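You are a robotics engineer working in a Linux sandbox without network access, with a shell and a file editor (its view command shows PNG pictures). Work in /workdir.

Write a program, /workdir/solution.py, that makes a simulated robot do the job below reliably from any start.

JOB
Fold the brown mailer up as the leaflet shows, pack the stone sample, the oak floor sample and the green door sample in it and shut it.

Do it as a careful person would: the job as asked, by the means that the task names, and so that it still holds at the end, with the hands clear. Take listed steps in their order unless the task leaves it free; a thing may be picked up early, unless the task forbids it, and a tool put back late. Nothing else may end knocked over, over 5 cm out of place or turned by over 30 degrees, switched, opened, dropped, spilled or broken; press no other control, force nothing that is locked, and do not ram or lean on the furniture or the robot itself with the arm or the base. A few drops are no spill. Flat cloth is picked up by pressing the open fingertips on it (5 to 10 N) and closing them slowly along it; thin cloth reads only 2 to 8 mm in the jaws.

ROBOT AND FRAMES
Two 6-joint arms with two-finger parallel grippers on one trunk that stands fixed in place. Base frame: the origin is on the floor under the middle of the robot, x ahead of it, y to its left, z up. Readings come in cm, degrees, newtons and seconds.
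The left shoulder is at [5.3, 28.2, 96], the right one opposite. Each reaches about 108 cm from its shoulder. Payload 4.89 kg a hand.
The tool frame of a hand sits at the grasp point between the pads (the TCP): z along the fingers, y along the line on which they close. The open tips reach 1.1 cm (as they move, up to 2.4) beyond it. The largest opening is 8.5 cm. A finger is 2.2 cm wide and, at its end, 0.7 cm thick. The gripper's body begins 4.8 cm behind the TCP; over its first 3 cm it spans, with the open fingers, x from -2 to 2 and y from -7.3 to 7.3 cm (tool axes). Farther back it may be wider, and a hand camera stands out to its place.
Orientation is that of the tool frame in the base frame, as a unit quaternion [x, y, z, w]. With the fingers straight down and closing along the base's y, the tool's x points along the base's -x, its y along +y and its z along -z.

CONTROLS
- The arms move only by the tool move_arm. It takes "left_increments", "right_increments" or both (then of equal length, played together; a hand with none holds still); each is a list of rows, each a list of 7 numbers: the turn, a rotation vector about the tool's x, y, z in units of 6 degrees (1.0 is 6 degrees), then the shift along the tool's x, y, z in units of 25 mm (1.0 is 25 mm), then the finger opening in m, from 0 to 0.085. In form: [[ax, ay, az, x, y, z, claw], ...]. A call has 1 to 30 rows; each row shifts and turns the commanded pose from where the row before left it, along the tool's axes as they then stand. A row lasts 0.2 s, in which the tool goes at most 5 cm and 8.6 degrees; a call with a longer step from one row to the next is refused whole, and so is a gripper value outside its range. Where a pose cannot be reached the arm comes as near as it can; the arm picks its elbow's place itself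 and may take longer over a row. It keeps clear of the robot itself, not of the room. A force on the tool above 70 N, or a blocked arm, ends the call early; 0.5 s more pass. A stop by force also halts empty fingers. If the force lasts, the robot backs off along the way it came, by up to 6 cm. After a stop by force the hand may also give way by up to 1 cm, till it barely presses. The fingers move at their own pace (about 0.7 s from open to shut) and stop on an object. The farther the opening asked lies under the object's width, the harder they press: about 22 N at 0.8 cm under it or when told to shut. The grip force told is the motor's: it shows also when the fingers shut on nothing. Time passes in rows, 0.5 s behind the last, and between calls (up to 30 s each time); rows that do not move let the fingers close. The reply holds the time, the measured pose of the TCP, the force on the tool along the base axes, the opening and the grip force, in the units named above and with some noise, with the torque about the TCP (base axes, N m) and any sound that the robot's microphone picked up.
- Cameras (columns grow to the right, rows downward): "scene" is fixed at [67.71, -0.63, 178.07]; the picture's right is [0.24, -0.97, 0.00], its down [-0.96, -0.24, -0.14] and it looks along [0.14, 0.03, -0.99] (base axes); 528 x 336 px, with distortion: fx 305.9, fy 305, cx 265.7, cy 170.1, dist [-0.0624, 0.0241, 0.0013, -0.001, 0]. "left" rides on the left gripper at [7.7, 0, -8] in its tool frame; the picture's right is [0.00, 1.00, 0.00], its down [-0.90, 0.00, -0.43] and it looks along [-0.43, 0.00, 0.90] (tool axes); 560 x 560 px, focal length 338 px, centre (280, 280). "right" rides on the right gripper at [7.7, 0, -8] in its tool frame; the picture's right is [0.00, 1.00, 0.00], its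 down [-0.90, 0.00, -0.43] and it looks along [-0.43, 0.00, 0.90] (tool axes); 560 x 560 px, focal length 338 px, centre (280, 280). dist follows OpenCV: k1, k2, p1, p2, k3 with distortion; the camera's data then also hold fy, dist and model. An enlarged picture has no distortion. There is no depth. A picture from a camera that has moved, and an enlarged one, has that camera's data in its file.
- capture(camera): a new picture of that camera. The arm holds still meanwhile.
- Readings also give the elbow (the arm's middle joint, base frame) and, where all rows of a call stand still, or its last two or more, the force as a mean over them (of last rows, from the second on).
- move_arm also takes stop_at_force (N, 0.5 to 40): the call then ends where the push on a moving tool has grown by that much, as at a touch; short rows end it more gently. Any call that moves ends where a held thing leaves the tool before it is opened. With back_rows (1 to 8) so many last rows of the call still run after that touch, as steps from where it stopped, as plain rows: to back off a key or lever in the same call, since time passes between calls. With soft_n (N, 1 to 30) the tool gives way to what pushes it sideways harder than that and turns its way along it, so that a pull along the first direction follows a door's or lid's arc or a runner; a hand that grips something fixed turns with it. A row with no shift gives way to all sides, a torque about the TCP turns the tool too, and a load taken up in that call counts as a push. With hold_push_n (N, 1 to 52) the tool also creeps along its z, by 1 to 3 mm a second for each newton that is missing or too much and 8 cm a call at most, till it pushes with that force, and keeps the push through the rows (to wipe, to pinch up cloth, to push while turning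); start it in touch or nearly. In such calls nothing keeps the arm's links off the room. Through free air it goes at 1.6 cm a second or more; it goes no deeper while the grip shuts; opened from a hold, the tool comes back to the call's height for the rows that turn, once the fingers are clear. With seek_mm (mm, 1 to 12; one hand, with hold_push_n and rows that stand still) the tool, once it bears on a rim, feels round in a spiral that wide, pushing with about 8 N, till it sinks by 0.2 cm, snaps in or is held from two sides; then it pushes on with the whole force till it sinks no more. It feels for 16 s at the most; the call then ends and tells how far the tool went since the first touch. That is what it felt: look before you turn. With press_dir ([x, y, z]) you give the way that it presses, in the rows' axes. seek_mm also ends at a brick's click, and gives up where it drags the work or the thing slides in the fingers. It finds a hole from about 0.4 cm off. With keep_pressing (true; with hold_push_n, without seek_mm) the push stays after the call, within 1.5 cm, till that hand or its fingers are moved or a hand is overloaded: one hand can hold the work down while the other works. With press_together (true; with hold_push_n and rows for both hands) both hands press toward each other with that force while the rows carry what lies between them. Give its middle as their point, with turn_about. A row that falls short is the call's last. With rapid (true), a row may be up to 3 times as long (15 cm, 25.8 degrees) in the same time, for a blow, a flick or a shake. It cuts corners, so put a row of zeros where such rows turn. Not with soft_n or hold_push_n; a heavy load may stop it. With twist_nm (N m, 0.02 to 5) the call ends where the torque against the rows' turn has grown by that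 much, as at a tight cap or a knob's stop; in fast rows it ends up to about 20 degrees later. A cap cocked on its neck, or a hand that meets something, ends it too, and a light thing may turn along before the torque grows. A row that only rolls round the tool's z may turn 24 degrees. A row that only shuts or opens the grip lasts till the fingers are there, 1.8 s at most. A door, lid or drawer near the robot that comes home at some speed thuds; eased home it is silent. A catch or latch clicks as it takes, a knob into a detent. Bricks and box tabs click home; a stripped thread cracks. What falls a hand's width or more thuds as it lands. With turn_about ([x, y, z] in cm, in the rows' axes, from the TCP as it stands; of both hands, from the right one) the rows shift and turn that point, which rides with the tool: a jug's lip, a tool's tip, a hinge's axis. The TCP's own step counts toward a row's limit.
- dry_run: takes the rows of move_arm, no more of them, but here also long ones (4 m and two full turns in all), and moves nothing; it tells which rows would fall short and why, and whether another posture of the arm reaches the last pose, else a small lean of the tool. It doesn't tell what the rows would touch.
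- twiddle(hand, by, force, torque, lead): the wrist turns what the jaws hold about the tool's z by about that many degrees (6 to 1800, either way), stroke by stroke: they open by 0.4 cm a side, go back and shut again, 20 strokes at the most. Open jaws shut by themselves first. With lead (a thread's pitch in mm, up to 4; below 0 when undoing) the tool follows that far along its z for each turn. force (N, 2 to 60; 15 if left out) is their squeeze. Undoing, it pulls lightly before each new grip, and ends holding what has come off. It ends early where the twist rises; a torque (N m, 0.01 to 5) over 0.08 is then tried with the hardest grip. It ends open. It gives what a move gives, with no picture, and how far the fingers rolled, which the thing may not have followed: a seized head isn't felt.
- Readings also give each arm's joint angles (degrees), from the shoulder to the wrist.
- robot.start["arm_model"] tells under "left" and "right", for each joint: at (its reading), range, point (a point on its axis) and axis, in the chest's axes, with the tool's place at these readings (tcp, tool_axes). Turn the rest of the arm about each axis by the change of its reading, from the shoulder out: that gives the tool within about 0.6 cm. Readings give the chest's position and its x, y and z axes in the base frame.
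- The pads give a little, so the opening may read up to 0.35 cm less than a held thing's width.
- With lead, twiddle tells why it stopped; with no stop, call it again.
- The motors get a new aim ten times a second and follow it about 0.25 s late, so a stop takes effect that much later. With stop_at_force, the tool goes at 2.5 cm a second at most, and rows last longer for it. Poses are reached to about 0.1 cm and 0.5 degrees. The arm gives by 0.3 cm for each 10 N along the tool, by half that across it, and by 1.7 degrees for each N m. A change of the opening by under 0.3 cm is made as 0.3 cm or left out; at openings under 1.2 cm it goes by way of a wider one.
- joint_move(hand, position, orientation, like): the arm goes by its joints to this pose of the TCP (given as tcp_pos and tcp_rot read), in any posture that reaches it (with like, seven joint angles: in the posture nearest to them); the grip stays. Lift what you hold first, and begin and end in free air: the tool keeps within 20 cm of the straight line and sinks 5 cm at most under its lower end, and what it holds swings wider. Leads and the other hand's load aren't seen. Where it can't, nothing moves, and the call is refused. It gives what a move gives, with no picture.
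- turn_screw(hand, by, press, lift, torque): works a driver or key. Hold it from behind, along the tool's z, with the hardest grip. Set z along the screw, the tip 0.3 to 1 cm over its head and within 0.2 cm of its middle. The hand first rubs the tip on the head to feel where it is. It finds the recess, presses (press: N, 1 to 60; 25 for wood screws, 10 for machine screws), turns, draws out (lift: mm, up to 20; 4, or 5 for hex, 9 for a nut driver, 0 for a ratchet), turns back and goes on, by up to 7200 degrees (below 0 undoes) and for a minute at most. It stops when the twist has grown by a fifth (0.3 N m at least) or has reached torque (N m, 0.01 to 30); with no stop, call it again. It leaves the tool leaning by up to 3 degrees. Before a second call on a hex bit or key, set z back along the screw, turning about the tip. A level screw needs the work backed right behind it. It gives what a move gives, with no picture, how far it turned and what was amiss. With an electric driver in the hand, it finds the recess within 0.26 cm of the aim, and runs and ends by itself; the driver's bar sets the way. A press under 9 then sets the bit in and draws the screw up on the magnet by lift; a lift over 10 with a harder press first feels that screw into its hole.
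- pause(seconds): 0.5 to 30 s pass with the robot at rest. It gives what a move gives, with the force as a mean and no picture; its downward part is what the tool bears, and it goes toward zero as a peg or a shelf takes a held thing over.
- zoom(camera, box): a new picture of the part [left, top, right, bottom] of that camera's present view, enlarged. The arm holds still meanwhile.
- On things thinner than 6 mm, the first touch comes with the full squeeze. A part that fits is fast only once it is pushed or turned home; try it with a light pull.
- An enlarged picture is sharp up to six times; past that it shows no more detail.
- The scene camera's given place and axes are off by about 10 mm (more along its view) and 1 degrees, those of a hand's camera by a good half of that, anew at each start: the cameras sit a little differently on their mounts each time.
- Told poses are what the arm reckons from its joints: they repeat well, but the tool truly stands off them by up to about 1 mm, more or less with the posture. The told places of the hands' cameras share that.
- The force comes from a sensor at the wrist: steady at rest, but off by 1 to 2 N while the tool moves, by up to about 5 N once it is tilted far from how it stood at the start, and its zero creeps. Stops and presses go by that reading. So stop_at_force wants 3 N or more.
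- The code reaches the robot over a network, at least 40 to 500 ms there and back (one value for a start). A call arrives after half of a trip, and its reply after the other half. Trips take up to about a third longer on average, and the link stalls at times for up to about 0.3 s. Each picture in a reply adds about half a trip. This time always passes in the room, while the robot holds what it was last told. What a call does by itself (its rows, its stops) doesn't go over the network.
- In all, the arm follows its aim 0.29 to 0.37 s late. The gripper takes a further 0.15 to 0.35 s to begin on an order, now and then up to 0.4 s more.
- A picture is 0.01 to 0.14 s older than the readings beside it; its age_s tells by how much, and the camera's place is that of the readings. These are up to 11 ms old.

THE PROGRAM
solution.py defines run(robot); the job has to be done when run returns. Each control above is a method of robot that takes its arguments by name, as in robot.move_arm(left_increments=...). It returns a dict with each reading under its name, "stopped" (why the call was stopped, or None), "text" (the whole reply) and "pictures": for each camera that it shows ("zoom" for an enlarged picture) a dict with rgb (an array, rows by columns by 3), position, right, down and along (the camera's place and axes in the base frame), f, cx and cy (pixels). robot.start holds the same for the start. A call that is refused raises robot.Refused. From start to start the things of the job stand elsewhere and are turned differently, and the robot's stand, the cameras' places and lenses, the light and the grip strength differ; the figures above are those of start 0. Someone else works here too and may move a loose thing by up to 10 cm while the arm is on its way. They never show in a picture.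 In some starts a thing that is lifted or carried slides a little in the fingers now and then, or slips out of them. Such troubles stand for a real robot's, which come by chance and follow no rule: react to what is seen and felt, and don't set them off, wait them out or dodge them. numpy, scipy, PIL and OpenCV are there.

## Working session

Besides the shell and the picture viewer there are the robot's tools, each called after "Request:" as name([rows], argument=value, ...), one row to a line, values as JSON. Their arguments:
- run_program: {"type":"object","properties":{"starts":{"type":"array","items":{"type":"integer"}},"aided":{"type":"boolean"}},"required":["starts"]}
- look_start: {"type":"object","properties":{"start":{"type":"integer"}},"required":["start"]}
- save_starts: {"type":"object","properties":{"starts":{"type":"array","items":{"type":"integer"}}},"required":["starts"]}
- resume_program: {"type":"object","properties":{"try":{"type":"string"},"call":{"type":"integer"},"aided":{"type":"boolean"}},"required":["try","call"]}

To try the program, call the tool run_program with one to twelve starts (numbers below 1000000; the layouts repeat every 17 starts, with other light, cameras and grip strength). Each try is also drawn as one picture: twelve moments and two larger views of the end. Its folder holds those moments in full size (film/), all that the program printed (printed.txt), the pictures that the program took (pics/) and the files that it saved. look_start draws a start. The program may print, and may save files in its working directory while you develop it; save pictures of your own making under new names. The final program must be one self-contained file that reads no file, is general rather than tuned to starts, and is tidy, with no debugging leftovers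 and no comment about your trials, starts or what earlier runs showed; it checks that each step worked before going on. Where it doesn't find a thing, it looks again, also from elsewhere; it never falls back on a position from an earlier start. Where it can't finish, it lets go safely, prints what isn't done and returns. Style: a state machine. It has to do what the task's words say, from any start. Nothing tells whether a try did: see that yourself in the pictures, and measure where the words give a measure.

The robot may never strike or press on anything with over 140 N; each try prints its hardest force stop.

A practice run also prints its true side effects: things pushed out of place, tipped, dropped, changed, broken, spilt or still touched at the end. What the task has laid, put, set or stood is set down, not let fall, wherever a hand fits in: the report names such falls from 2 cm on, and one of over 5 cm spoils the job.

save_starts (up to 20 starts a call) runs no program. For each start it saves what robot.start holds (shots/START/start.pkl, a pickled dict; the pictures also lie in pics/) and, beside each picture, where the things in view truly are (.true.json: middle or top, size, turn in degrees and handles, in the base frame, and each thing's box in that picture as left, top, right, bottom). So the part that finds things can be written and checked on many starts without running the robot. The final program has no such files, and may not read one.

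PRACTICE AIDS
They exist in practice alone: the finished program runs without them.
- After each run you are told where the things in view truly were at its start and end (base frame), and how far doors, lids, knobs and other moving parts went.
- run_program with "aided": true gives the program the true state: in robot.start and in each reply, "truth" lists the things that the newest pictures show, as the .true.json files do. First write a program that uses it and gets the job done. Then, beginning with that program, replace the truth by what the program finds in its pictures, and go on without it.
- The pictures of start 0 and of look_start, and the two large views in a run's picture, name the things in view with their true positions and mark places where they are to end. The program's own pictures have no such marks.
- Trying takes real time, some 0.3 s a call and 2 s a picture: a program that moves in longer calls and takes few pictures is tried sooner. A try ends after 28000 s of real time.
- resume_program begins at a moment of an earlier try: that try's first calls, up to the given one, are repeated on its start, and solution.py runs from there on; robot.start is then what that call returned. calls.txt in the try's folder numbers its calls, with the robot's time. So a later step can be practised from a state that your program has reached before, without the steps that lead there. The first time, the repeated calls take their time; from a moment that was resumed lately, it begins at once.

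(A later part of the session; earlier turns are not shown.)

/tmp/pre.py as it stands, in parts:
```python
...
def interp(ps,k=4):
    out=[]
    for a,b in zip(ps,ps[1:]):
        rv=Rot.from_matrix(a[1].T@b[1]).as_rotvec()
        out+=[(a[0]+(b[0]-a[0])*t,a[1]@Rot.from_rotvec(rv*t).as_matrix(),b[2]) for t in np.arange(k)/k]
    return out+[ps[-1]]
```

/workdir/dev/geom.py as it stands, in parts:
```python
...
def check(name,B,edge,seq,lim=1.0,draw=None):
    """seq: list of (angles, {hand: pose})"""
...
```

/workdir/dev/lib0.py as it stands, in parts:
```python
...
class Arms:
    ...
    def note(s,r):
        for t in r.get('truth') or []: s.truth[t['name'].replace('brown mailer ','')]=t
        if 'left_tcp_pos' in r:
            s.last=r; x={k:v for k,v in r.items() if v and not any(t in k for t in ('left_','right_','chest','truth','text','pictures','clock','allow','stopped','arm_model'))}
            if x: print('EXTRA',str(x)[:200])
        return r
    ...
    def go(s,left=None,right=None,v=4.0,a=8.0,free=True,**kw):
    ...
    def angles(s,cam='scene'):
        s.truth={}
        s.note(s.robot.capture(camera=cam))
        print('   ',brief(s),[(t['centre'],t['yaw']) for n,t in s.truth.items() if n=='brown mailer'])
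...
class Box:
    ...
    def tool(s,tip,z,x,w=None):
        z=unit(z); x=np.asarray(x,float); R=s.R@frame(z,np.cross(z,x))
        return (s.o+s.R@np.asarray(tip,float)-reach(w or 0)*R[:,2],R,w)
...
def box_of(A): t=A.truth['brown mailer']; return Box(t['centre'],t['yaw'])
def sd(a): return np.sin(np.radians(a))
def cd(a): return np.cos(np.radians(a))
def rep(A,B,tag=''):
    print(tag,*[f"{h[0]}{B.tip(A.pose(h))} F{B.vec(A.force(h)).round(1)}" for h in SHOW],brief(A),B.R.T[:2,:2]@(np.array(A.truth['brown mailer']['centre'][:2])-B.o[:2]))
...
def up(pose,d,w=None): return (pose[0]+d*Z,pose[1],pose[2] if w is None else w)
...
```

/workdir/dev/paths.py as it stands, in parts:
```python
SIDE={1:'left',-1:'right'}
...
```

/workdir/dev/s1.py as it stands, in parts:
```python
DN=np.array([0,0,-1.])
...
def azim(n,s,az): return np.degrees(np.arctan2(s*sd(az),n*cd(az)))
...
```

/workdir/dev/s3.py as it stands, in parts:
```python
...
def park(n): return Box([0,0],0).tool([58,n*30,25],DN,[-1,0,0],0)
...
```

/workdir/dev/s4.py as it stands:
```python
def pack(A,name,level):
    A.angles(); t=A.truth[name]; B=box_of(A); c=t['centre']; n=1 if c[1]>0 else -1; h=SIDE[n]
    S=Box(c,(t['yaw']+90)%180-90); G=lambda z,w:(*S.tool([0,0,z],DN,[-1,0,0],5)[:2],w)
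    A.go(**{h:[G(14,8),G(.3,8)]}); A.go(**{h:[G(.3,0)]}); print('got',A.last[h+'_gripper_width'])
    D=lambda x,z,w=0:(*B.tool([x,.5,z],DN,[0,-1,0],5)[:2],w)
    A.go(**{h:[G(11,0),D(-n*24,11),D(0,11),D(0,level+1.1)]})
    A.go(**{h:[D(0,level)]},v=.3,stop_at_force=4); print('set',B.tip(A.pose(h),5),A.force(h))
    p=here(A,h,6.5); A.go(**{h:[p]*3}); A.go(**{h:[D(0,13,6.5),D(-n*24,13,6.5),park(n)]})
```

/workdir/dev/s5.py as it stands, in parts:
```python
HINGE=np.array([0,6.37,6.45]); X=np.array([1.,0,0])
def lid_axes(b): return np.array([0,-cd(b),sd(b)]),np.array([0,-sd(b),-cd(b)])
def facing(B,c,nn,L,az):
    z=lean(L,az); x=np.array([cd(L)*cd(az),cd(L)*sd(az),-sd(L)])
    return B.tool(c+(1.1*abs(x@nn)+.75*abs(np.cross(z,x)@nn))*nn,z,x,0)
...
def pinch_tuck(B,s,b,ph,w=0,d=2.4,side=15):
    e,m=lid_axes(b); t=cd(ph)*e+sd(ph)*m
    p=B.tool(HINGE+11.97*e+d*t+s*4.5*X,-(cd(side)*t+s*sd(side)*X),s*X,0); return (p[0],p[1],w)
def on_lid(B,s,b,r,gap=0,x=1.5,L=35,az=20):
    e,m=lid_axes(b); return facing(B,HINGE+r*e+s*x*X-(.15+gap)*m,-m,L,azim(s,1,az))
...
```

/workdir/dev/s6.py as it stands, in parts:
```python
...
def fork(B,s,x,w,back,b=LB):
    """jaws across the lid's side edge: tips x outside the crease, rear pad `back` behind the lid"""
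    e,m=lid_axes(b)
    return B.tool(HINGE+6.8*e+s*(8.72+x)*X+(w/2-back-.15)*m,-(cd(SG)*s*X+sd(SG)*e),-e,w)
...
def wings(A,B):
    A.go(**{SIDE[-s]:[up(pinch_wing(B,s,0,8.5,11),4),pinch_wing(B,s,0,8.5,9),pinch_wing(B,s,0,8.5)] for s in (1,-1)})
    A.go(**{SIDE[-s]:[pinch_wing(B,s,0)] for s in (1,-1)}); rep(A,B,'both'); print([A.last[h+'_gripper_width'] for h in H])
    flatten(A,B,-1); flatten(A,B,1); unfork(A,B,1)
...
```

Request:
resume_program(try="032_start14", call=129, aided=true)

```text
start 14: the program ran to its end; ended at 372 s after 49 calls; force stops 0; side effects: none; picture: runs/035_start14/film.png
truly, at the start (base frame, cm): brown mailer middle [88.9, 8.2, 74.1], turned 101.0 degrees; stone sample middle [67.0, 38.3, 74.9], turned 35.0 degrees; brown mailer inside top [88.5, 8.1, 74.3], turned 101.0 degrees; oak floor sample middle [72.9, -37.1, 74.8], turned 125.0 degrees; green door sample middle [77.8, 42.3, 74.8], turned 27.0 degrees; brown mailer left lid wing middle [72.9, -6.3, 74.1], turned to 0.0 degrees (shut 90.0, open 0.0); brown mailer tuck flap middle [62.2, 2.8, 74.1], turned to -0.0 degrees (shut 90.0, open 0.0); brown mailer lid middle [70.8, 4.5, 74.1], turned to -0.0 degrees (shut 90.0, open 0.0); brown mailer right lid wing middle [68.6, 15.3, 74.1], turned to 0.0 degrees (shut 90.0, open 0.0); brown mailer left back ear middle [82.3, -5.7, 74.1], turned to 0.0 degrees (shut 90.0, open 0.0); brown mailer right back ear middle [77.5, 18.3, 74.1], turned to 0.0 degrees (shut 90.0, open 0.0); brown mailer right inner wall middle [85.0, 27.7, 74.1], turned to 0.0 degrees (shut 90.0, open 0.0); brown mailer right wall top middle [85.7, 24.3, 74.1], turned to 0.0 degrees (shut 90.0, open 0.0); brown mailer right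 outer wall middle [86.3, 20.9, 74.1], turned to 0.0 degrees (shut 90.0, open 0.0); brown mailer back wall middle [79.8, 6.3, 74.1], turned to -0.0 degrees (shut 90.0, open 0.0); brown mailer left inner wall middle [92.8, -11.4, 74.1], turned to 0.0 degrees (shut 90.0, open 0.0)
truly, at the end (base frame, cm): brown mailer middle [68.0, 3.9, 74.1], turned -87.0 degrees; stone sample middle [68.2, 3.9, 75.2], turned 3.0 degrees; brown mailer inside top [68.4, 3.9, 74.3], turned -87.0 degrees; oak floor sample middle [68.1, 3.8, 76.9], turned -177.0 degrees; green door sample middle [68.0, 3.9, 78.5], turned 3.0 degrees; brown mailer left lid wing middle [67.4, 12.0, 82.4], turned to 103.2 degrees (shut 90.0, open 0.0); brown mailer left wall top middle [67.5, 13.4, 80.5], turned to 80.3 degrees (shut 90.0, open 0.0); brown mailer tuck flap middle [61.9, 3.6, 87.4], turned to 47.4 degrees (shut 90.0, open 0.0); brown mailer left outer wall middle [67.5, 13.7, 77.3], turned to 89.6 degrees (shut 90.0, open 0.0); brown mailer left inner wall middle [67.5, 13.0, 77.5], turned to 98.9 degrees (shut 90.0, open 0.0); brown mailer lid middle [69.3, 3.9, 84.2], turned to 50.4 degrees (shut 90.0, open 0.0); brown mailer right lid wing middle [68.2, -4.5, 82.4], turned to 97.4 degrees (shut 90.0, open 0.0); brown mailer right wall top middle [68.5, -5.6, 80.5], turned to 80.3 degrees (shut 90.0, open 0.0); brown mailer right outer wall middle [68.5, -6.0, 77.3], turned to 89.6 degrees (shut 90.0, open 0.0); brown mailer right inner wall middle [68.4, -5.3, 77.5], turned to 98.9 degrees (shut 90.0, open 0.0); brown mailer front wall middle [61.9, 3.6, 77.3], turned to 90.9 degrees (shut 90.0, open 0.0)
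truly, parts that move: brown mailer left lid wing turns from 90 (shut) to 0 (open) degrees: 0 at the start, 0 to 172 on the way, 103.2 at the end; brown mailer tuck flap turns from 90 (shut) to 0 (open) degrees: -0 at the start, -1.3 to 109.6 on the way, 47.4 at the end; brown mailer lid turns from 90 (shut) to 0 (open) degrees: -0 at the start, -19.6 to 87.1 on the way, 50.4 at the end; brown mailer right lid wing turns from 90 (shut) to 0 (open) degrees: 0 at the start, -0.5 to 172 on the way, 97.4 at the end; brown mailer left back ear turns from 90 (shut) to 0 (open) degrees: 0 at the start, 0 to 0 on the way, 0 at the end; brown mailer right back ear turns from 90 (shut) to 0 (open) degrees: 0 at the start, 0 to 0 on the way, 0 at the end; brown mailer right inner wall turns from 90 (shut) to 0 (open) degrees: 0 at the start, 0 to 99 on the way, 98.9 at the end; brown mailer right wall top turns from 90 (shut) to 0 (open) degrees: 0 at the start, 0 to 80.3 on the way, 80.3 at the end
 -0.9  1. ] bawa=90 Lliwi=172 li=-19 Rliwi=62 [0.1 0.3]
90 r[ 8.6   7.12 13.25] F[-3.3 -0.6  1.2] bawa=90 Lliwi=172 li=-19 Rliwi=100 [0.1 0.3]
in r[ 5.9   7.95 13.04] F[-1.2  0.7  0.6] bawa=90 Lliwi=172 li=-19 Rliwi=157 [0.  0.3]
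pinch r[ 5.72  8.32 12.99] F[-1.2  1.2  0.2] bawa=90 Lliwi=172 li=-19 Rliwi=172 [0.  0.2]
0.77
free r[12.52  7.16 13.32] F[-4.6 -0.4  0.4] bawa=90 Lliwi=172 li=-19 Rliwi=98 [0.  0.3]
0.29
tuck r[ 4.51  7.66 17.75] F[ 0.8 -3.1  2.2] bawa=90 Lliwi=172 li=-18 Rliwi=98 tufl=110 [0.  0.4]
off r[ 4.51  4.3  24.74] F[-0.8 -1.1  1.1] bawa=90 Lliwi=172 li=-20 Rliwi=98 tufl=60 [0.1 0.3]
free r[ 4.49  4.31 24.73] F[-0.7 -1.1  1.1] bawa=90 Lliwi=104 li=-19 Rliwi=98 tufl=60 [0.2 0.1]
    bawa=90 Lliwi=104 li=-19 Rliwi=98 tufl=60 [([67.1, 3.7, 74.1], -89.0)]
(112, 60) r[ 1.49  9.04 21.7 ] F[-2.1 -0.4  0.6] bawa=90 Lliwi=104 li=-19 Rliwi=98 tufl=60 [0. 0.]
(104, 78) r[ 1.52  5.9  20.87] F[-2.   0.1  1.1] bawa=90 Lliwi=104 li=-10 Rliwi=98 tufl=68 [0. 0.]
(90, 92) r[ 1.49  2.03 19.05] F[-0.9 -0.4  3.3] bawa=91 Lliwi=104 li=4 Rliwi=98 tufl=86 [0. 0.]
(72, 95) r[ 1.51 -1.53 16.88] F[-1.6 -0.7  3. ] bawa=91 Lliwi=103 li=23 Rliwi=98 tufl=91 [0. 0.]
(55, 97) r[ 1.46 -4.24 14.  ] F[-1.5 -0.8  3.6] bawa=91 Lliwi=103 li=41 Rliwi=98 tufl=92 [0. 0.]
(42, 100) r[ 1.54 -5.53 11.21] F[-0.7 -1.8  3.3] bawa=91 Lliwi=103 li=54 Rliwi=98 tufl=90 [0.01 0.5 ]
(36, 104) r[ 1.48 -5.78  9.98] F[-2.1 -2.4  3.1] bawa=91 Lliwi=103 li=58 Rliwi=97 tufl=88 [-0.08  0.9 ]
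(30, 104) r[ 1.51 -6.06  9.06] F[-0.9 -2.3  2.3] bawa=91 Lliwi=103 li=61 Rliwi=97 tufl=86 [-0.08  1.1 ]
(24, 104) r[ 1.5  -6.27  8.24] F[-0.7 -4.1  1.3] bawa=91 Lliwi=103 li=65 Rliwi=97 tufl=85 [-0.08  1.1 ]
(18, 102) r[ 1.51 -6.48  7.88] F[-1.  -3.   0.8] bawa=91 Lliwi=103 li=70 Rliwi=97 tufl=78 [-0.08  1.  ]
let r[ 1.49 -2.89 11.73] F[-2.2 -1.   0.7] bawa=91 Lliwi=103 li=71 Rliwi=97 tufl=60 [-0.08  0.9 ]
10 r[ 1.52 -3.82  9.14] F[-2.3  0.1  2.1] bawa=91 Lliwi=103 li=79 Rliwi=97 tufl=60 [-0.18  0.9 ]
3 r[ 1.49 -4.02  7.89] F[-1.4  0.5  2.9] bawa=91 Lliwi=103 li=86 Rliwi=97 tufl=54 [-0.18  0.9 ]
0 r[ 1.48 -4.07  7.64] F[-1.  -0.2 11.1] bawa=91 Lliwi=103 li=87 Rliwi=97 tufl=45 [-0.18  0.9 ]
-2 r[ 1.47 -4.03  7.55] F[-0.7 -1.3 16.5] bawa=91 Lliwi=103 li=87 Rliwi=97 tufl=41 [-0.18  0.9 ]
up r[ 1.47 -4.14 15.12] F[-2.6 -0.8  0. ] bawa=91 Lliwi=103 li=50 Rliwi=97 tufl=47 [-0.18  0.9 ]
    Lliwi=103 li=50 Rliwi=97 tufl=47 [([68.0, 3.9, 74.1], -87.0)]
    Lliwi=103 li=50 Rliwi=97 tufl=47 [([68.0, 3.9, 74.1], -87.0)]
```

```bash
cd /workdir/dev
cat > s7.py <<'EOF'
def home(A,B):
    P=lambda s,z:B.tool([s*9.48,0,z],DN,[0,-1,0],0)
    for s in (1,-1):
        h=SIDE[-s]; A.go(**{h:[P(s,12),P(s,7.2)]})
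        for N in (8,15,25):
            r=A.go(**{h:[(*A.cmd[h],None)]*5},free=False,hold_push_n=N); rep(A,B,N)
            if r.get('heard'): break
        A.go(**{h:[P(s,12),B.tool([s*22,0,16],DN,[0,-1,0],0)]})
def held(B,s,b): return (*fork(B,s,-3,.6,0,b)[:2],0)
def tuck_pose(B,s,b,ph,d,gap=0):
    e,m=lid_axes(b); t=cd(ph)*e+sd(ph)*m; nn=sd(ph)*e-cd(ph)*m
    return facing(B,HINGE+11.97*e+d*t-s*1.5*X+(.15+gap)*nn,nn,np.interp(ph,[0,60],[38,30]),azim(s,1,np.interp(ph,[0,104],[10,-22])))
TK=[(45,0,4.3),(45,25,4.3),(45,50,4.3),(44,70,4.3),(42,90,4.3),(38,107,4.2),(32,107,3.9),(27,106,3.4),(22,103,2.7)]
def close2(A,B,s):
    h,o=SIDE[-s],SIDE[s]
    A.go(**{o:[held(B,-s,b) for b in range(100,44,-11)],h:[up(fork(B,s,9,4.1,.6),k*2,0) for k in range(6)]},v=1.5); rep(A,B,'swing')
    A.go(**{h:[up(tuck_pose(B,s,45,0,4.3,3),4),tuck_pose(B,s,45,0,4.3,2)]})
    for ts in (TK[:3],TK[3:5],TK[5:6],TK[6:7],TK[7:8],TK[8:]):
        A.go(**{h:[tuck_pose(B,s,*t) for t in ts],o:[held(B,-s,t[0]) for t in ts]},v=1.2); rep(A,B,ts[-1])
    p=tuck_pose(B,s,*TK[-1],2)
    A.go(**{h:[p,up(p,5),on_lid(B,s,22,10,1.5,0,az=-10),on_lid(B,s,22,10,0,0,az=-10)]},v=2); rep(A,B,'top')
    A.go(**{o:[fork(B,-s,-3,1.4,.6,22)]*3+[fork(B,-s,4,1.4,.6,22)]},v=1.5); rep(A,B,'out')
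    for b in (12,4,1,0):
        A.go(**{h:[on_lid(B,s,b,10,0,0,az=-10)]},v=.7); rep(A,B,b)
    for N in (15,30):
        r=A.go(**{h:[(*A.cmd[h],None)]*5},free=False,hold_push_n=N); rep(A,B,N)
        if r.get('heard'): break
    A.go(**{h:[on_lid(B,s,0,10,8,0,az=-10)]},v=1); rep(A,B,'up')
    A.go(left=[park(1)],right=[park(-1)])
    for k in range(2): A.note(A.robot.pause(seconds=10)); A.angles()
EOF
cat > e4.py <<'EOF'
def run(robot):
    global SHOW,HIDE; SHOW=['right']
    A=Arms(robot); A.angles('scene'); B=box_of(A)
    HIDE=('ear','outer','front','back','lid'); home(A,B); HIDE=('ear','outer','inner','top','front','back')
    wings(A,B); close2(A,B,1)
EOF
cat > /tmp/c3.py <<'EOF'
exec(open('/tmp/pre.py').read())
for f in '3567': exec(open(f's{f}.py').read())
a={'back':90,'front':90,'wing-1':175,'wing1':98}
for s in (1,-1): a.update({f'{k}{s}':90 for k in ('fear','bear','outer','top','inner')})
for c,e in (([67,4],57),([73.5,0],67)):
  B=Box(c,-90)
  check('swing',B,e,[({**a,'lid':90-b},{'left':held(B,-1,b)}) for b in range(108,21,-10)],lim=1.5)
  check('tuck',B,e,[({**a,'lid':90-b,'tuck':p},{'right':tuck_pose(B,1,b,p,d),'left':held(B,-1,b)}) for b,p,d in TK],lim=1.5)
  check('top',B,e,[({**a,'lid':68,'tuck':100},{'right':on_lid(B,1,22,10,0,0,az=-10),'left':fork(B,-1,x,1.4,.6,22)}) for x in (-3,-1,1,4)],lim=1.5)
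EOF
python /tmp/c3.py | cut -c1-400; ./mk.sh lib0.py paths.py s1.py s2.py s3.py s4.py s5.py s6.py s7.py e4.py
```

```text
swing {'l.pad-lid': (-0.14, 6), 'l.pad-wing-1': (-0.15, 1), 'l.link-lid': (0.11, 1), 'l.link-tuck': (1.49, 0), 'l.link-wing-1': (0.11, 1), 'l.link-outer-1': (0.96, 8), 'l.link-top-1': (0.96, 8), 'l.link-inner-1': (1.3, 8)}
     left elbow>=79 J4 100..222 J5 20..27 J6 -102..-98
tuck {'r.pad-tuck': (-0.15, 5), 'r.link-tuck': (0.12, 6), 'l.pad-lid': (-0.15, 0), 'l.pad-wing-1': (-0.15, 0), 'l.link-lid': (0.11, 8), 'l.link-wing-1': (0.11, 8), 'r.link-lid': (0.12, 6), 'l.link-tuck': (1.29, 5), 'r.pad-lid': (0.49, 8), 'l.link-outer-1': (0.3, 8), 'l.link-top-1': (0.3, 8), 'l.link-inner-1': (0.65, 8), 'r.pad-front': (1.34, 8), 'l.link-front': (1.48, 8), 'l.link-fear-1': (0.88, 8
     left elbow>=108 J4 195..231 J5 20..21 J6 -101..-97
     right elbow>=89 J4 125..160 J5 52..69 J6 -82..-41
top {'r.pad-lid': (0.07, 0), 'r.pad-tuck': (1.35, 3), 'l.pad-lid': (0.43, 1), 'l.pad-outer-1': (0.79, 2), 'l.pad-top-1': (0.79, 2), 'l.pad-inner-1': (0.87, 1), 'l.pad-wing-1': (0.12, 0), 'l.link-front': (1.37, 0), 'l.link-lid': (0.65, 0), 'l.link-tuck': (1.41, 0), 'l.link-fear-1': (0.53, 0), 'l.link-outer-1': (-0.08, 0), 'l.link-top-1': (-0.08, 0), 'l.link-inner-1': (0.3, 0), 'l.link-wing-1': (0.6
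     left elbow>=108 J4 217..230 J5 13..20 J6 -113..-97
     right elbow>=98 J4 151..151 J5 59..59 J6 -58..-58
swing {'l.pad-lid': (-0.14, 6), 'l.pad-wing-1': (-0.15, 1), 'l.link-lid': (0.11, 1), 'l.link-tuck': (1.49, 0), 'l.link-wing-1': (0.11, 1), 'l.link-outer-1': (0.96, 8), 'l.link-top-1': (0.96, 8), 'l.link-inner-1': (1.3, 8)}
     left elbow>=63 J4 99..218 J5 24..25 J6 -92..-91
tuck {'r.pad-tuck': (-0.15, 5), 'r.link-tuck': (0.12, 6), 'l.pad-lid': (-0.15, 0), 'l.pad-wing-1': (-0.15, 0), 'l.link-lid': (0.11, 8), 'l.link-wing-1': (0.11, 8), 'r.link-lid': (0.12, 6), 'l.link-tuck': (1.29, 5), 'r.pad-lid': (0.49, 8), 'l.link-outer-1': (0.3, 8), 'l.link-top-1': (0.3, 8), 'l.link-inner-1': (0.65, 8), 'r.pad-front': (1.34, 8), 'l.link-front': (1.48, 8), 'l.link-fear-1': (0.88, 8
     left elbow>=94 J4 195..225 J5 24..24 J6 -92..-91
     right elbow>=80 J4 117..155 J5 52..67 J6 -88..-47
top {'r.pad-lid': (0.07, 0), 'r.pad-tuck': (1.35, 3), 'l.pad-lid': (0.43, 1), 'l.pad-outer-1': (0.79, 2), 'l.pad-top-1': (0.79, 2), 'l.pad-inner-1': (0.87, 1), 'l.pad-wing-1': (0.12, 0), 'l.link-front': (1.37, 0), 'l.link-lid': (0.65, 0), 'l.link-tuck': (1.41, 0), 'l.link-fear-1': (0.53, 0), 'l.link-outer-1': (-0.08, 0), 'l.link-top-1': (-0.08, 0), 'l.link-inner-1': (0.3, 0), 'l.link-wing-1': (0.6
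     left elbow>=94 J4 219..225 J5 18..24 J6 -100..-91
     right elbow>=91 J4 144..144 J5 58..58 J6 -64..-64
```

```bash
cd /workdir/dev; sed -i 's/6\.8\*e/7.4*e/g' s6.py; sed -i 's/np.interp(ph,\[0,60\],\[38,30\]),azim(s,1,np.interp(ph,\[0,104\],\[10,-22\])))/np.interp(ph,[0,100],[0,30]),-90)/; s/0,az=-10)/0,L=20,az=-90)/g; s/d\*t-s\*1.5\*X/d*t/' s7.py /tmp/c3.py; python /tmp/c3.py | sed "s/'l.pad-lid[^)]*), 'l.pad-wing-1[^)]*),//" | head -8 | cut -c1-700; ./mk.sh lib0.py paths.py s1.py s2.py s3.py s4.py s5.py s6.py s7.py e4.py
```

```text
swing { 'l.link-lid': (0.11, 1), 'l.link-tuck': (0.98, 0), 'l.link-wing-1': (0.11, 1), 'l.link-outer-1': (1.19, 8), 'l.link-top-1': (1.19, 8)}
     left elbow>=78 J4 99..222 J5 20..27 J6 -102..-98
tuck {'r.pad-tuck': (-0.13, 4),  'l.link-lid': (0.11, 8), 'l.link-tuck': (0.8, 5), 'l.link-wing-1': (0.11, 8), 'r.link-lid': (1.31, 8), 'r.link-tuck': (1.31, 8), 'l.link-outer-1': (0.45, 8), 'l.link-top-1': (0.45, 8), 'l.link-inner-1': (0.85, 8), 'r.pad-lid': (1.05, 8), 'l.link-front': (1.15, 8), 'l.link-fear-1': (1.03, 8)}
     left elbow>=109 J4 195..231 J5 20..21 J6 -101..-97
     right elbow>=73 J4 108..163 J5 90..107 J6 29..32
top {'r.pad-lid': (0.07, 0), 'r.pad-tuck': (1.01, 0), 'l.pad-lid': (0.43, 1), 'l.pad-top-1': (1.0, 2), 'l.pad-inner-1': (1.09, 1), 'l.pad-wing-1': (0.12, 0), 'l.link-front': (0.96, 0), 'l.link-lid': (0.65, 0), 'l.link-tuck': (0.9, 0), 'l.link-fear-1': (0.66, 0), 'l.link-outer-1': (0.06, 0), 'l.link-top-1': (0.06, 0), 'l.link-inner-1': (0.44, 0), 'l.link-wing-1': (0.65, 0), 'l.pad-outer-1': (1.0, 2)}
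     left elbow>=109 J4 217..231 J5 13..20 J6 -114..-97
     right elbow>=90 J4 144..144 J5 100..100 J6 30..30
```

Request:
resume_program(try="032_start14", call=129, aided=true)

```text
start 14: the program ran to its end; ended at 375 s after 48 calls; force stops 0; side effects: none; picture: runs/036_start14/film.png
truly, at the start (base frame, cm): brown mailer middle [88.9, 8.2, 74.1], turned 101.0 degrees; stone sample middle [67.0, 38.3, 74.9], turned 35.0 degrees; brown mailer inside top [88.5, 8.1, 74.3], turned 101.0 degrees; oak floor sample middle [72.9, -37.1, 74.8], turned 125.0 degrees; green door sample middle [77.8, 42.3, 74.8], turned 27.0 degrees; brown mailer left lid wing middle [72.9, -6.3, 74.1], turned to 0.0 degrees (shut 90.0, open 0.0); brown mailer tuck flap middle [62.2, 2.8, 74.1], turned to -0.0 degrees (shut 90.0, open 0.0); brown mailer lid middle [70.8, 4.5, 74.1], turned to -0.0 degrees (shut 90.0, open 0.0); brown mailer right lid wing middle [68.6, 15.3, 74.1], turned to 0.0 degrees (shut 90.0, open 0.0); brown mailer left back ear middle [82.3, -5.7, 74.1], turned to 0.0 degrees (shut 90.0, open 0.0); brown mailer right back ear middle [77.5, 18.3, 74.1], turned to 0.0 degrees (shut 90.0, open 0.0); brown mailer right inner wall middle [85.0, 27.7, 74.1], turned to 0.0 degrees (shut 90.0, open 0.0); brown mailer right wall top middle [85.7, 24.3, 74.1], turned to 0.0 degrees (shut 90.0, open 0.0); brown mailer right outer wall middle [86.3, 20.9, 74.1], turned to 0.0 degrees (shut 90.0, open 0.0); brown mailer back wall middle [79.8, 6.3, 74.1], turned to -0.0 degrees (shut 90.0, open 0.0); brown mailer left inner wall middle [92.8, -11.4, 74.1], turned to 0.0 degrees (shut 90.0, open 0.0)
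truly, at the end (base frame, cm): brown mailer middle [67.6, 4.0, 74.1], turned -88.0 degrees; stone sample middle [67.9, 4.1, 75.2], turned 2.0 degrees; brown mailer inside top [68.0, 4.1, 74.3], turned -88.0 degrees; oak floor sample middle [67.9, 4.0, 76.9], turned -178.0 degrees; green door sample middle [67.7, 4.0, 78.5], turned 2.0 degrees; brown mailer left lid wing middle [67.1, 12.2, 82.1], turned to 103.3 degrees (shut 90.0, open 0.0); brown mailer left wall top middle [67.2, 13.6, 80.5], turned to 81.6 degrees (shut 90.0, open 0.0); brown mailer tuck flap middle [61.1, 3.8, 88.0], turned to 20.5 degrees (shut 90.0, open 0.0); brown mailer left outer wall middle [67.2, 13.9, 77.3], turned to 89.6 degrees (shut 90.0, open 0.0); brown mailer left inner wall middle [67.3, 13.2, 77.4], turned to 97.7 degrees (shut 90.0, open 0.0); brown mailer lid middle [68.7, 4.1, 83.9], turned to 54.5 degrees (shut 90.0, open 0.0); brown mailer right lid wing middle [67.6, -4.4, 82.0], turned to 97.4 degrees (shut 90.0, open 0.0); brown mailer right wall top middle [67.9, -5.5, 80.5], turned to 88.9 degrees (shut 90.0, open 0.0); brown mailer right outer wall middle [67.9, -5.8, 77.3], turned to 89.6 degrees (shut 90.0, open 0.0); brown mailer front wall middle [61.5, 3.8, 77.3], turned to 90.8 degrees (shut 90.0, open 0.0); brown mailer back wall middle [73.7, 4.2, 77.3], turned to 90.7 degrees (shut 90.0, open 0.0)
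truly, parts that move: brown mailer left lid wing turns from 90 (shut) to 0 (open) degrees: 0 at the start, 0 to 172 on the way, 103.3 at the end; brown mailer tuck flap turns from 90 (shut) to 0 (open) degrees: -0 at the start, -1.3 to 102.4 on the way, 20.5 at the end; brown mailer lid turns from 90 (shut) to 0 (open) degrees: -0 at the start, -18.9 to 90.3 on the way, 54.5 at the end; brown mailer right lid wing turns from 90 (shut) to 0 (open) degrees: 0 at the start, 0 to 172 on the way, 97.4 at the end; brown mailer left back ear turns from 90 (shut) to 0 (open) degrees: 0 at the start, 0 to 0 on the way, 0 at the end; brown mailer right back ear turns from 90 (shut) to 0 (open) degrees: 0 at the start, 0 to 0 on the way, 0 at the end; brown mailer right inner wall turns from 90 (shut) to 0 (open) degrees: 0 at the start, 0 to 99 on the way, 90.4 at the end; brown mailer right wall top turns from 90 (shut) to 0 (open) degrees: 0 at the start, 0 to 88.9 on the way, 88.9 at the end
Rinwa=90 Rwato=89 [0. 0.]
both r[10.93  8.69 13.56] F[-4.7 -2.   2.8] li=-18 [0.  0.1]
[0.31, 0.31]
bent r[10.88  8.69 13.61] F[-6.  -2.3  2.9] Lliwi=120 li=-18 [-0.1  0.2]
off r[10.93  8.73 13.62] F[-5.6  0.   2.7] Lliwi=62 li=-18 [0.  0.3]
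90 r[10.94  8.73 13.61] F[-4.8 -0.1  2.8] Lliwi=100 li=-18 [0.  0.3]
in r[10.97  8.73 13.59] F[-3.2  0.   2.6] Lliwi=158 li=-18 [0.  0.3]
pinch r[10.93  8.74 13.58] F[-4.2  0.3  2.5] Lliwi=172 li=-18 [0.  0.3]
0.77
bent r[ 7.56  6.91 14.32] F[1.4 0.3 4.9] Lliwi=172 li=-18 Rliwi=120 [0.  0.2]
off r[14.03  7.46 13.9 ] F[-4.1 -1.   0.6] Lliwi=172 li=-19 Rliwi=62 [0.1 0.3]
90 r[ 8.51  7.47 13.89] F[-3.2 -0.5  0.8] Lliwi=172 li=-19 Rliwi=101 [0.1 0.3]
in r[ 5.8   8.14 13.58] F[-2.7  0.5  1. ] Lliwi=172 li=-19 Rliwi=158 [0.1 0.2]
pinch r[ 5.74  8.53 13.55] F[-2.1  0.7  0.7] Lliwi=172 li=-19 Rliwi=172 [0.1 0.2]
0.77
free r[12.58  7.34 13.83] F[-4.3 -0.8  0.4] Lliwi=172 li=-19 Rliwi=98 [0.1 0.3]
swing r[17.57  7.26 23.84] F[-4.3 -0.7  0.5] Lliwi=172 li=42 Rliwi=97 [0.  0.3]
(45, 50, 4.3) r[-0.02 -6.29 15.08] F[0.7 1.3 4.9] Lliwi=172 li=44 Rliwi=97 tufl=48 [0.1 0.4]
(42, 90, 4.3) r[-0.07 -5.88 11.88] F[ 1.6 -2.2  5.7] Lliwi=172 li=46 Rliwi=97 tufl=85 [0.  0.5]
(38, 107, 4.2) r[-0.07 -5.47 10.4 ] F[ 1.2 -3.6  5.4] Lliwi=172 li=50 Rliwi=97 tufl=102 [0.  0.5]
(32, 107, 3.9) r[-0.05 -5.83  9.27] F[ 1.7 -4.4  1.8] Lliwi=172 li=56 Rliwi=97 tufl=101 [0.  0.6]
(27, 106, 3.4) r[-0.01 -6.13  8.69] F[ 1.1 -5.4  1.5] Lliwi=172 li=60 Rliwi=97 tufl=98 [-0.1  0.6]
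(22, 103, 2.7) r[-0.   -6.35  8.39] F[ 0.8 -5.8  1.5] Lliwi=172 li=65 Rliwi=97 tufl=92 [-0.1  0.7]
top r[-0.02 -2.52 11.19] F[0.9 1.4 4.4] Lliwi=172 li=66 Rliwi=97 tufl=54 [0.  0.6]
out r[-0.03 -2.63 11.01] F[ 0.8 -0.3  1.7] Lliwi=103 li=68 Rliwi=97 tufl=54 [-0.1  0.6]
12 r[ 0.02 -3.2   9.33] F[0.  0.2 2.3] Lliwi=103 li=77 Rliwi=97 tufl=54 [-0.1  0.6]
4 r[-0.05 -3.56  7.72] F[ 1.2 -0.   2.7] Lliwi=103 li=85 Rliwi=97 tufl=54 [-0.1  0.6]
1 r[-0.05 -3.58  7.48] F[-1.4  0.   7.5] Lliwi=103 li=86 Rliwi=97 tufl=44 [-0.1  0.6]
0 r[-0.04 -3.59  7.41] F[-0.9 -0.3  9.7] Lliwi=103 li=87 Rliwi=97 tufl=41 [-0.1  0.6]
15 r[-0.03 -3.58  7.34] F[-0.9 -3.4 13.9] Lliwi=103 li=87 Rliwi=97 tufl=36 [-0.1  0.6]
30 r[-0.07 -3.35  7.11] F[ 3.5 -7.5 25.9] Lliwi=103 li=90 Rliwi=97 [-0.1  0.6]
up r[ 0.14 -3.71 14.4 ] F[ 0.2 -0.2 -0.2] Lliwi=103 li=54 Rliwi=97 tufl=20 [-0.1  0.6]
    Lliwi=103 li=54 Rliwi=97 tufl=20 [([67.6, 4.0, 74.1], -88.0)]
    Lliwi=103 li=54 Rliwi=97 tufl=20 [([67.6, 4.0, 74.1], -88.0)]
```

```bash
cd /workdir; head -12 runs/036_start14/printed.txt; sed -n 129,165p runs/036_start14/calls.txt | tr '\n' ';'
```

```text
    frwa=90 Linwa=100 Louwa=90 Lwato=79 li=-18 Rinwa=99 Rouwa=90 Rwato=80 [([67.0, 3.9, 74.1], -90.0)]
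8 r[ 9.55 -0.1   6.71] F[ 0.3 -1.3  8.7] Linwa=100 Lwato=80 Rinwa=99 Rwato=80 [0. 0.]
15 r[ 9.49 -0.1   6.67] F[-0.3 -2.  14.8] Linwa=100 Lwato=80 Rinwa=98 Rwato=82 [0. 0.]
25 r[ 9.45 -0.09  6.62] F[ 0.2 -6.8 24.1] Linwa=100 Lwato=80 Rinwa=90 Rwato=89 [0. 0.]
EXTRA {'heard': 'click, click'}
8 r[22.09 -0.14 15.6 ] F[ 0.1  0.5 -0.1] Linwa=98 Lwato=82 Rinwa=90 Rwato=89 [0. 0.]
both r[10.93  8.69 13.56] F[-4.7 -2.   2.8] li=-18 [0.  0.1]
[0.31, 0.31]
bent r[10.88  8.69 13.61] F[-6.  -2.3  2.9] Lliwi=120 li=-18 [-0.1  0.2]
off r[10.93  8.73 13.62] F[-5.6  0.   2.7] Lliwi=62 li=-18 [0.  0.3]
90 r[10.94  8.73 13.61] F[-4.8 -0.1  2.8] Lliwi=100 li=-18 [0.  0.3]
in r[10.97  8.73 13.59] F[-3.2  0.   2.6] Lliwi=158 li=-18 [0.  0.3]
129 257.2 s capture;130 257.4 s capture;131 260.9 s move_arm;132 262.6 s move_arm;133 264.2 s move_arm;134 265.9 s move_arm;135 267.8 s move_arm;136 270.1 s move_arm;137 271.8 s move_arm;138 273.6 s move_arm;139 277.7 s move_arm;140 279.8 s move_arm;141 284.1 s move_arm;142 285.6 s pause;143 291.4 s move_arm;144 292.9 s move_arm;145 295.1 s move_arm;146 296.6 s move_arm;147 298.7 s pause;148 303.0 s move_arm;149 304.6 s pause;150 310.2 s move_arm;151 311.7 s move_arm;152 314.0 s move_arm;153 315.4 s move_arm;154 317.5 s pause;155 319.8 s move_arm;156 323.3 s move_arm;157 326.9 s move_arm;158 328.8 s move_arm;159 330.3 s move_arm;160 331.4 s move_arm;161 332.2 s move_arm;162 333.1 s move_arm;163 334.0 s move_arm;164 336.4 s move_arm;165 338.7 s move_arm;
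```

```bash
cd /workdir/dev
python - <<'EOF'
s=open('s7.py').read()
s=s.replace("(42,90,4.3),(38,107,4.2),(32,107,3.9),(27,106,3.4),(22,103,2.7)]","(42,92,4.3),(38,118,4.1),(32,121,3.9),(27,122,3.7),(21,119,3.1)]")
s=s.replace("HINGE+11.97*e+d*t+","HINGE+11.97*e+d*t-s*2*X+")
s=s.replace("""    A.go(**{o:[held(B,-s,b) for b in range(100,44,-11)],h:[up(fork(B,s,9,4.1,.6),k*2,0) for k in range(6)]},v=1.5); rep(A,B,'swing')
""","""    A.w[o]=0
""")
s=s.replace("22,10,","21,10,").replace(".6,22)",".6,21)")
open('s7b.py','w').write(s)
EOF
cat > e4.py <<'EOF'
def run(robot):
    global SHOW,HIDE; SHOW=['right']
    HIDE=('ear','outer','inner','top','front','back'); A=Arms(robot); A.angles('scene'); B=Box([67,3.9],-90)
    close2(A,B,1)
EOF
./mk.sh lib0.py paths.py s1.py s2.py s3.py s4.py s5.py s6.py s7b.py e4.py
```

```text
(no output)
```

Request:
resume_program(try="036_start14", call=156, aided=true)

```text
start 14: the program ran to its end; ended at 375 s after 22 calls; force stops 0; side effects: none; picture: runs/037_start14/film.png
truly, at the start (base frame, cm): brown mailer middle [88.9, 8.2, 74.1], turned 101.0 degrees; stone sample middle [67.0, 38.3, 74.9], turned 35.0 degrees; brown mailer inside top [88.5, 8.1, 74.3], turned 101.0 degrees; oak floor sample middle [72.9, -37.1, 74.8], turned 125.0 degrees; green door sample middle [77.8, 42.3, 74.8], turned 27.0 degrees; brown mailer left lid wing middle [72.9, -6.3, 74.1], turned to 0.0 degrees (shut 90.0, open 0.0); brown mailer tuck flap middle [62.2, 2.8, 74.1], turned to -0.0 degrees (shut 90.0, open 0.0); brown mailer lid middle [70.8, 4.5, 74.1], turned to -0.0 degrees (shut 90.0, open 0.0); brown mailer right lid wing middle [68.6, 15.3, 74.1], turned to 0.0 degrees (shut 90.0, open 0.0);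 brown mailer left back ear middle [82.3, -5.7, 74.1], turned to 0.0 degrees (shut 90.0, open 0.0); brown mailer right back ear middle [77.5, 18.3, 74.1], turned to 0.0 degrees (shut 90.0, open 0.0); brown mailer right inner wall middle [85.0, 27.7, 74.1], turned to 0.0 degrees (shut 90.0, open 0.0); brown mailer right wall top middle [85.7, 24.3, 74.1], turned to 0.0 degrees (shut 90.0, open 0.0); brown mailer right outer wall middle [86.3, 20.9, 74.1], turned to 0.0 degrees (shut 90.0, open 0.0); brown mailer back wall middle [79.8, 6.3, 74.1], turned to -0.0 degrees (shut 90.0, open 0.0); brown mailer left inner wall middle [92.8, -11.4, 74.1], turned to 0.0 degrees (shut 90.0, open 0.0)
truly, at the end (base frame, cm): brown mailer middle [67.9, 4.1, 74.1], turned -88.0 degrees; stone sample middle [68.2, 4.2, 75.2], turned 2.0 degrees; brown mailer inside top [68.3, 4.1, 74.3], turned -88.0 degrees; oak floor sample middle [68.2, 4.0, 76.9], turned -178.0 degrees; green door sample middle [68.0, 4.0, 78.5], turned 2.0 degrees; brown mailer left wall top middle [67.6, 13.6, 80.5], turned to 81.6 degrees (shut 90.0, open 0.0); brown mailer left outer wall middle [67.6, 13.9, 77.3], turned to 89.6 degrees (shut 90.0, open 0.0); brown mailer left inner wall middle [67.6, 13.2, 77.4], turned to 97.7 degrees (shut 90.0, open 0.0); brown mailer left lid wing middle [67.7, 12.2, 77.9], turned to 103.3 degrees (shut 90.0, open 0.0); brown mailer right wall top middle [68.1, -5.5, 80.5], turned to 88.9 degrees (shut 90.0, open 0.0); brown mailer lid middle [67.9, 4.1, 80.2], turned to 91.5 degrees (shut 90.0, open 0.0); brown mailer right outer wall middle [68.1, -5.8, 77.3], turned to 89.6 degrees (shut 90.0, open 0.0); brown mailer front wall middle [61.7, 3.9, 77.3], turned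 to 89.4 degrees (shut 90.0, open 0.0); brown mailer tuck flap middle [62.0, 3.9, 77.2], turned to 88.1 degrees (shut 90.0, open 0.0); brown mailer right inner wall middle [68.1, -5.1, 77.4], turned to 90.4 degrees (shut 90.0, open 0.0); brown mailer right lid wing middle [68.2, -4.3, 77.9], turned to 97.4 degrees (shut 90.0, open 0.0)
truly, parts that move: brown mailer left lid wing turns from 90 (shut) to 0 (open) degrees: 0 at the start, 0 to 172 on the way, 103.3 at the end; brown mailer tuck flap turns from 90 (shut) to 0 (open) degrees: -0 at the start, -1.3 to 114.4 on the way, 88.1 at the end; brown mailer lid turns from 90 (shut) to 0 (open) degrees: -0 at the start, -18.9 to 91.5 on the way, 91.5 at the end; brown mailer right lid wing turns from 90 (shut) to 0 (open) degrees: 0 at the start, 0 to 172 on the way, 97.4 at the end; brown mailer left back ear turns from 90 (shut) to 0 (open) degrees: 0 at the start, 0 to 0 on the way, 0 at the end; brown mailer right back ear turns from 90 (shut) to 0 (open) degrees: 0 at the start, 0 to 0 on the way, 0 at the end; brown mailer right inner wall turns from 90 (shut) to 0 (open) degrees: 0 at the start, 0 to 99 on the way, 90.4 at the end; brown mailer right wall top turns from 90 (shut) to 0 (open) degrees: 0 at the start, 0 to 88.9 on the way, 88.9 at the end
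    Lliwi=172 li=42 Rliwi=97 [([67.3, 3.9, 74.1], -89.0)]
(45, 50, 4.3) r[-1.91 -6.32 15.09] F[0.9 1.4 4.4] Lliwi=172 li=44 Rliwi=97 tufl=48 [0.1 0.5]
(42, 92, 4.3) r[-1.96 -5.78 11.75] F[ 1.3 -2.4  5.9] Lliwi=172 li=47 Rliwi=97 tufl=86 [0.  0.6]
(38, 118, 4.1) r[-1.96 -4.79 10.15] F[ 0.6 -4.4  4.6] Lliwi=172 li=50 Rliwi=97 tufl=112 [0.  0.7]
(32, 121, 3.9) r[-1.97 -5.03  8.98] F[ 0.9 -4.3  2.8] Lliwi=172 li=56 Rliwi=97 tufl=114 [-0.1  0.7]
(27, 122, 3.7) r[-1.94 -5.21  8.12] F[ 0.9 -4.9  1.6] Lliwi=172 li=61 Rliwi=97 tufl=114 [-0.1  0.8]
(21, 119, 3.1) r[-1.93 -5.67  7.43] F[ 0.3 -4.4  0.8] Lliwi=172 li=67 Rliwi=97 tufl=110 [-0.1  0.7]
top r[ 0.03 -2.54 10.98] F[-0.2  0.9  3.9] Lliwi=172 li=68 Rliwi=97 tufl=103 [-0.1  0.6]
out r[ 0.05 -2.58 10.9 ] F[1.  0.2 2.5] Lliwi=103 li=68 Rliwi=97 tufl=103 [-0.1  0.7]
12 r[ 0.   -3.3   9.21] F[0.9 1.2 2.3] Lliwi=103 li=78 Rliwi=97 tufl=99 [-0.1  0.7]
4 r[-0.03 -3.53  7.75] F[ 1.1 -0.   2.3] Lliwi=103 li=85 Rliwi=97 tufl=94 [-0.1  0.7]
1 r[ 0.05 -3.66  7.18] F[ 1.  -0.1  2.3] Lliwi=103 li=88 Rliwi=97 tufl=92 [-0.1  0.7]
0 r[-0.01 -3.57  6.99] F[ 0.7 -0.8  1.8] Lliwi=103 li=89 Rliwi=97 tufl=91 [-0.1  0.7]
15 r[ 0.01 -3.38  6.55] F[ 0.8 -6.6 11.9] Lliwi=103 li=92 Rliwi=97 tufl=88 [-0.1  0.7]
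30 r[-0.04 -3.25  6.54] F[  3.3 -13.   28.1] Lliwi=103 li=92 Rliwi=97 tufl=88 [-0.2  0.8]
up r[ 0.12 -3.72 14.61] F[ 0.2 -0.5 -0.2] Lliwi=103 li=92 Rliwi=97 tufl=88 [-0.2  0.9]
    Lliwi=103 li=92 Rliwi=97 tufl=88 [([67.9, 4.1, 74.1], -88.0)]
    Lliwi=103 li=92 Rliwi=97 tufl=88 [([67.9, 4.1, 74.1], -88.0)]
```

```bash
cd /workdir
cat dev/tile.py; python - <<'EOF'
import pickle,glob
s=pickle.load(open('shots/0/start.pkl','rb')); print([k for k in s]); print({k:(v if k!='rgb' else v.shape) for k,v in s['pictures']['scene'].items()}); print({k:(v if k!='rgb' else v.shape) for k,v in s['pictures']['left'].items()})
EOF
ls shots/0/pics; python dev/tile.py 3 528 $(for i in 0 1 2 3 4 5 7 10 11; do ls shots/$i/pics/*scene.png; done)
```

```text
import sys,cv2,numpy as np
cols=int(sys.argv[1]);W=int(sys.argv[2]);ims=[]
for f in sys.argv[3:]:
    im=cv2.imread(f);im=cv2.resize(im,(W,int(im.shape[0]*W/im.shape[1])),interpolation=cv2.INTER_AREA)
    cv2.putText(im,f.split('/')[-1][:-4],(3,14),0,0.5,(0,255,255),1);ims.append(im)
rows=[]
for r in range(0,len(ims),cols):
    row=ims[r:r+cols];h=max(i.shape[0] for i in row)
    row=[np.pad(i,((0,h-i.shape[0]),(0,0),(0,0))) for i in row]+[np.zeros((h,W,3),np.uint8)]*(cols-len(row))
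    rows.append(np.hstack(row))
cv2.imwrite('/tmp/a.png',np.vstack(rows))
['stopped', 'text', 'clock', 'left_tcp_pos', 'left_tcp_rot', 'left_wrist_force', 'left_torque', 'left_gripper_width', 'left_finger_force', 'left_joint angles', 'left_elbow', 'right_tcp_pos', 'right_tcp_rot', 'right_wrist_force', 'right_torque', 'right_gripper_width', 'right_finger_force', 'right_joint angles', 'right_elbow', 'chest position', 'chest axes', 'pictures', 'arm_model']
{'position': array([ 67.71,  -0.63, 178.07]), 'right': array([ 0.244 , -0.9698,  0.    ]), 'down': array([-0.9601, -0.2416, -0.1412]), 'along': array([ 0.137 ,  0.0345, -0.99  ]), 'f': 305.9, 'cx': 265.7, 'cy': 170.1, 'fy': 305.0, 'dist': array([-0.0624,  0.0241,  0.0013, -0.001 ,  0.    ]), 'model': 'radial', 'age_s': 0.05, 'rgb': (336, 528, 3)}
{'position': array([ 47.19,  26.14, 115.36]), 'right': array([-6.e-04,  1.e+00, -4.e-04]), 'down': array([9.022e-01, 7.000e-04, 4.314e-01]), 'along': array([ 4.314e-01, -1.000e-04, -9.022e-01]), 'f': 338.5, 'cx': 280.0, 'cy': 280.0, 'age_s': 0.019, 'rgb': (560, 560, 3)}
000_left.json
000_left.png
000_left.true.json
000_right.json
000_right.png
000_right.true.json
000_scene.json
000_scene.png
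000_scene.true.json
```

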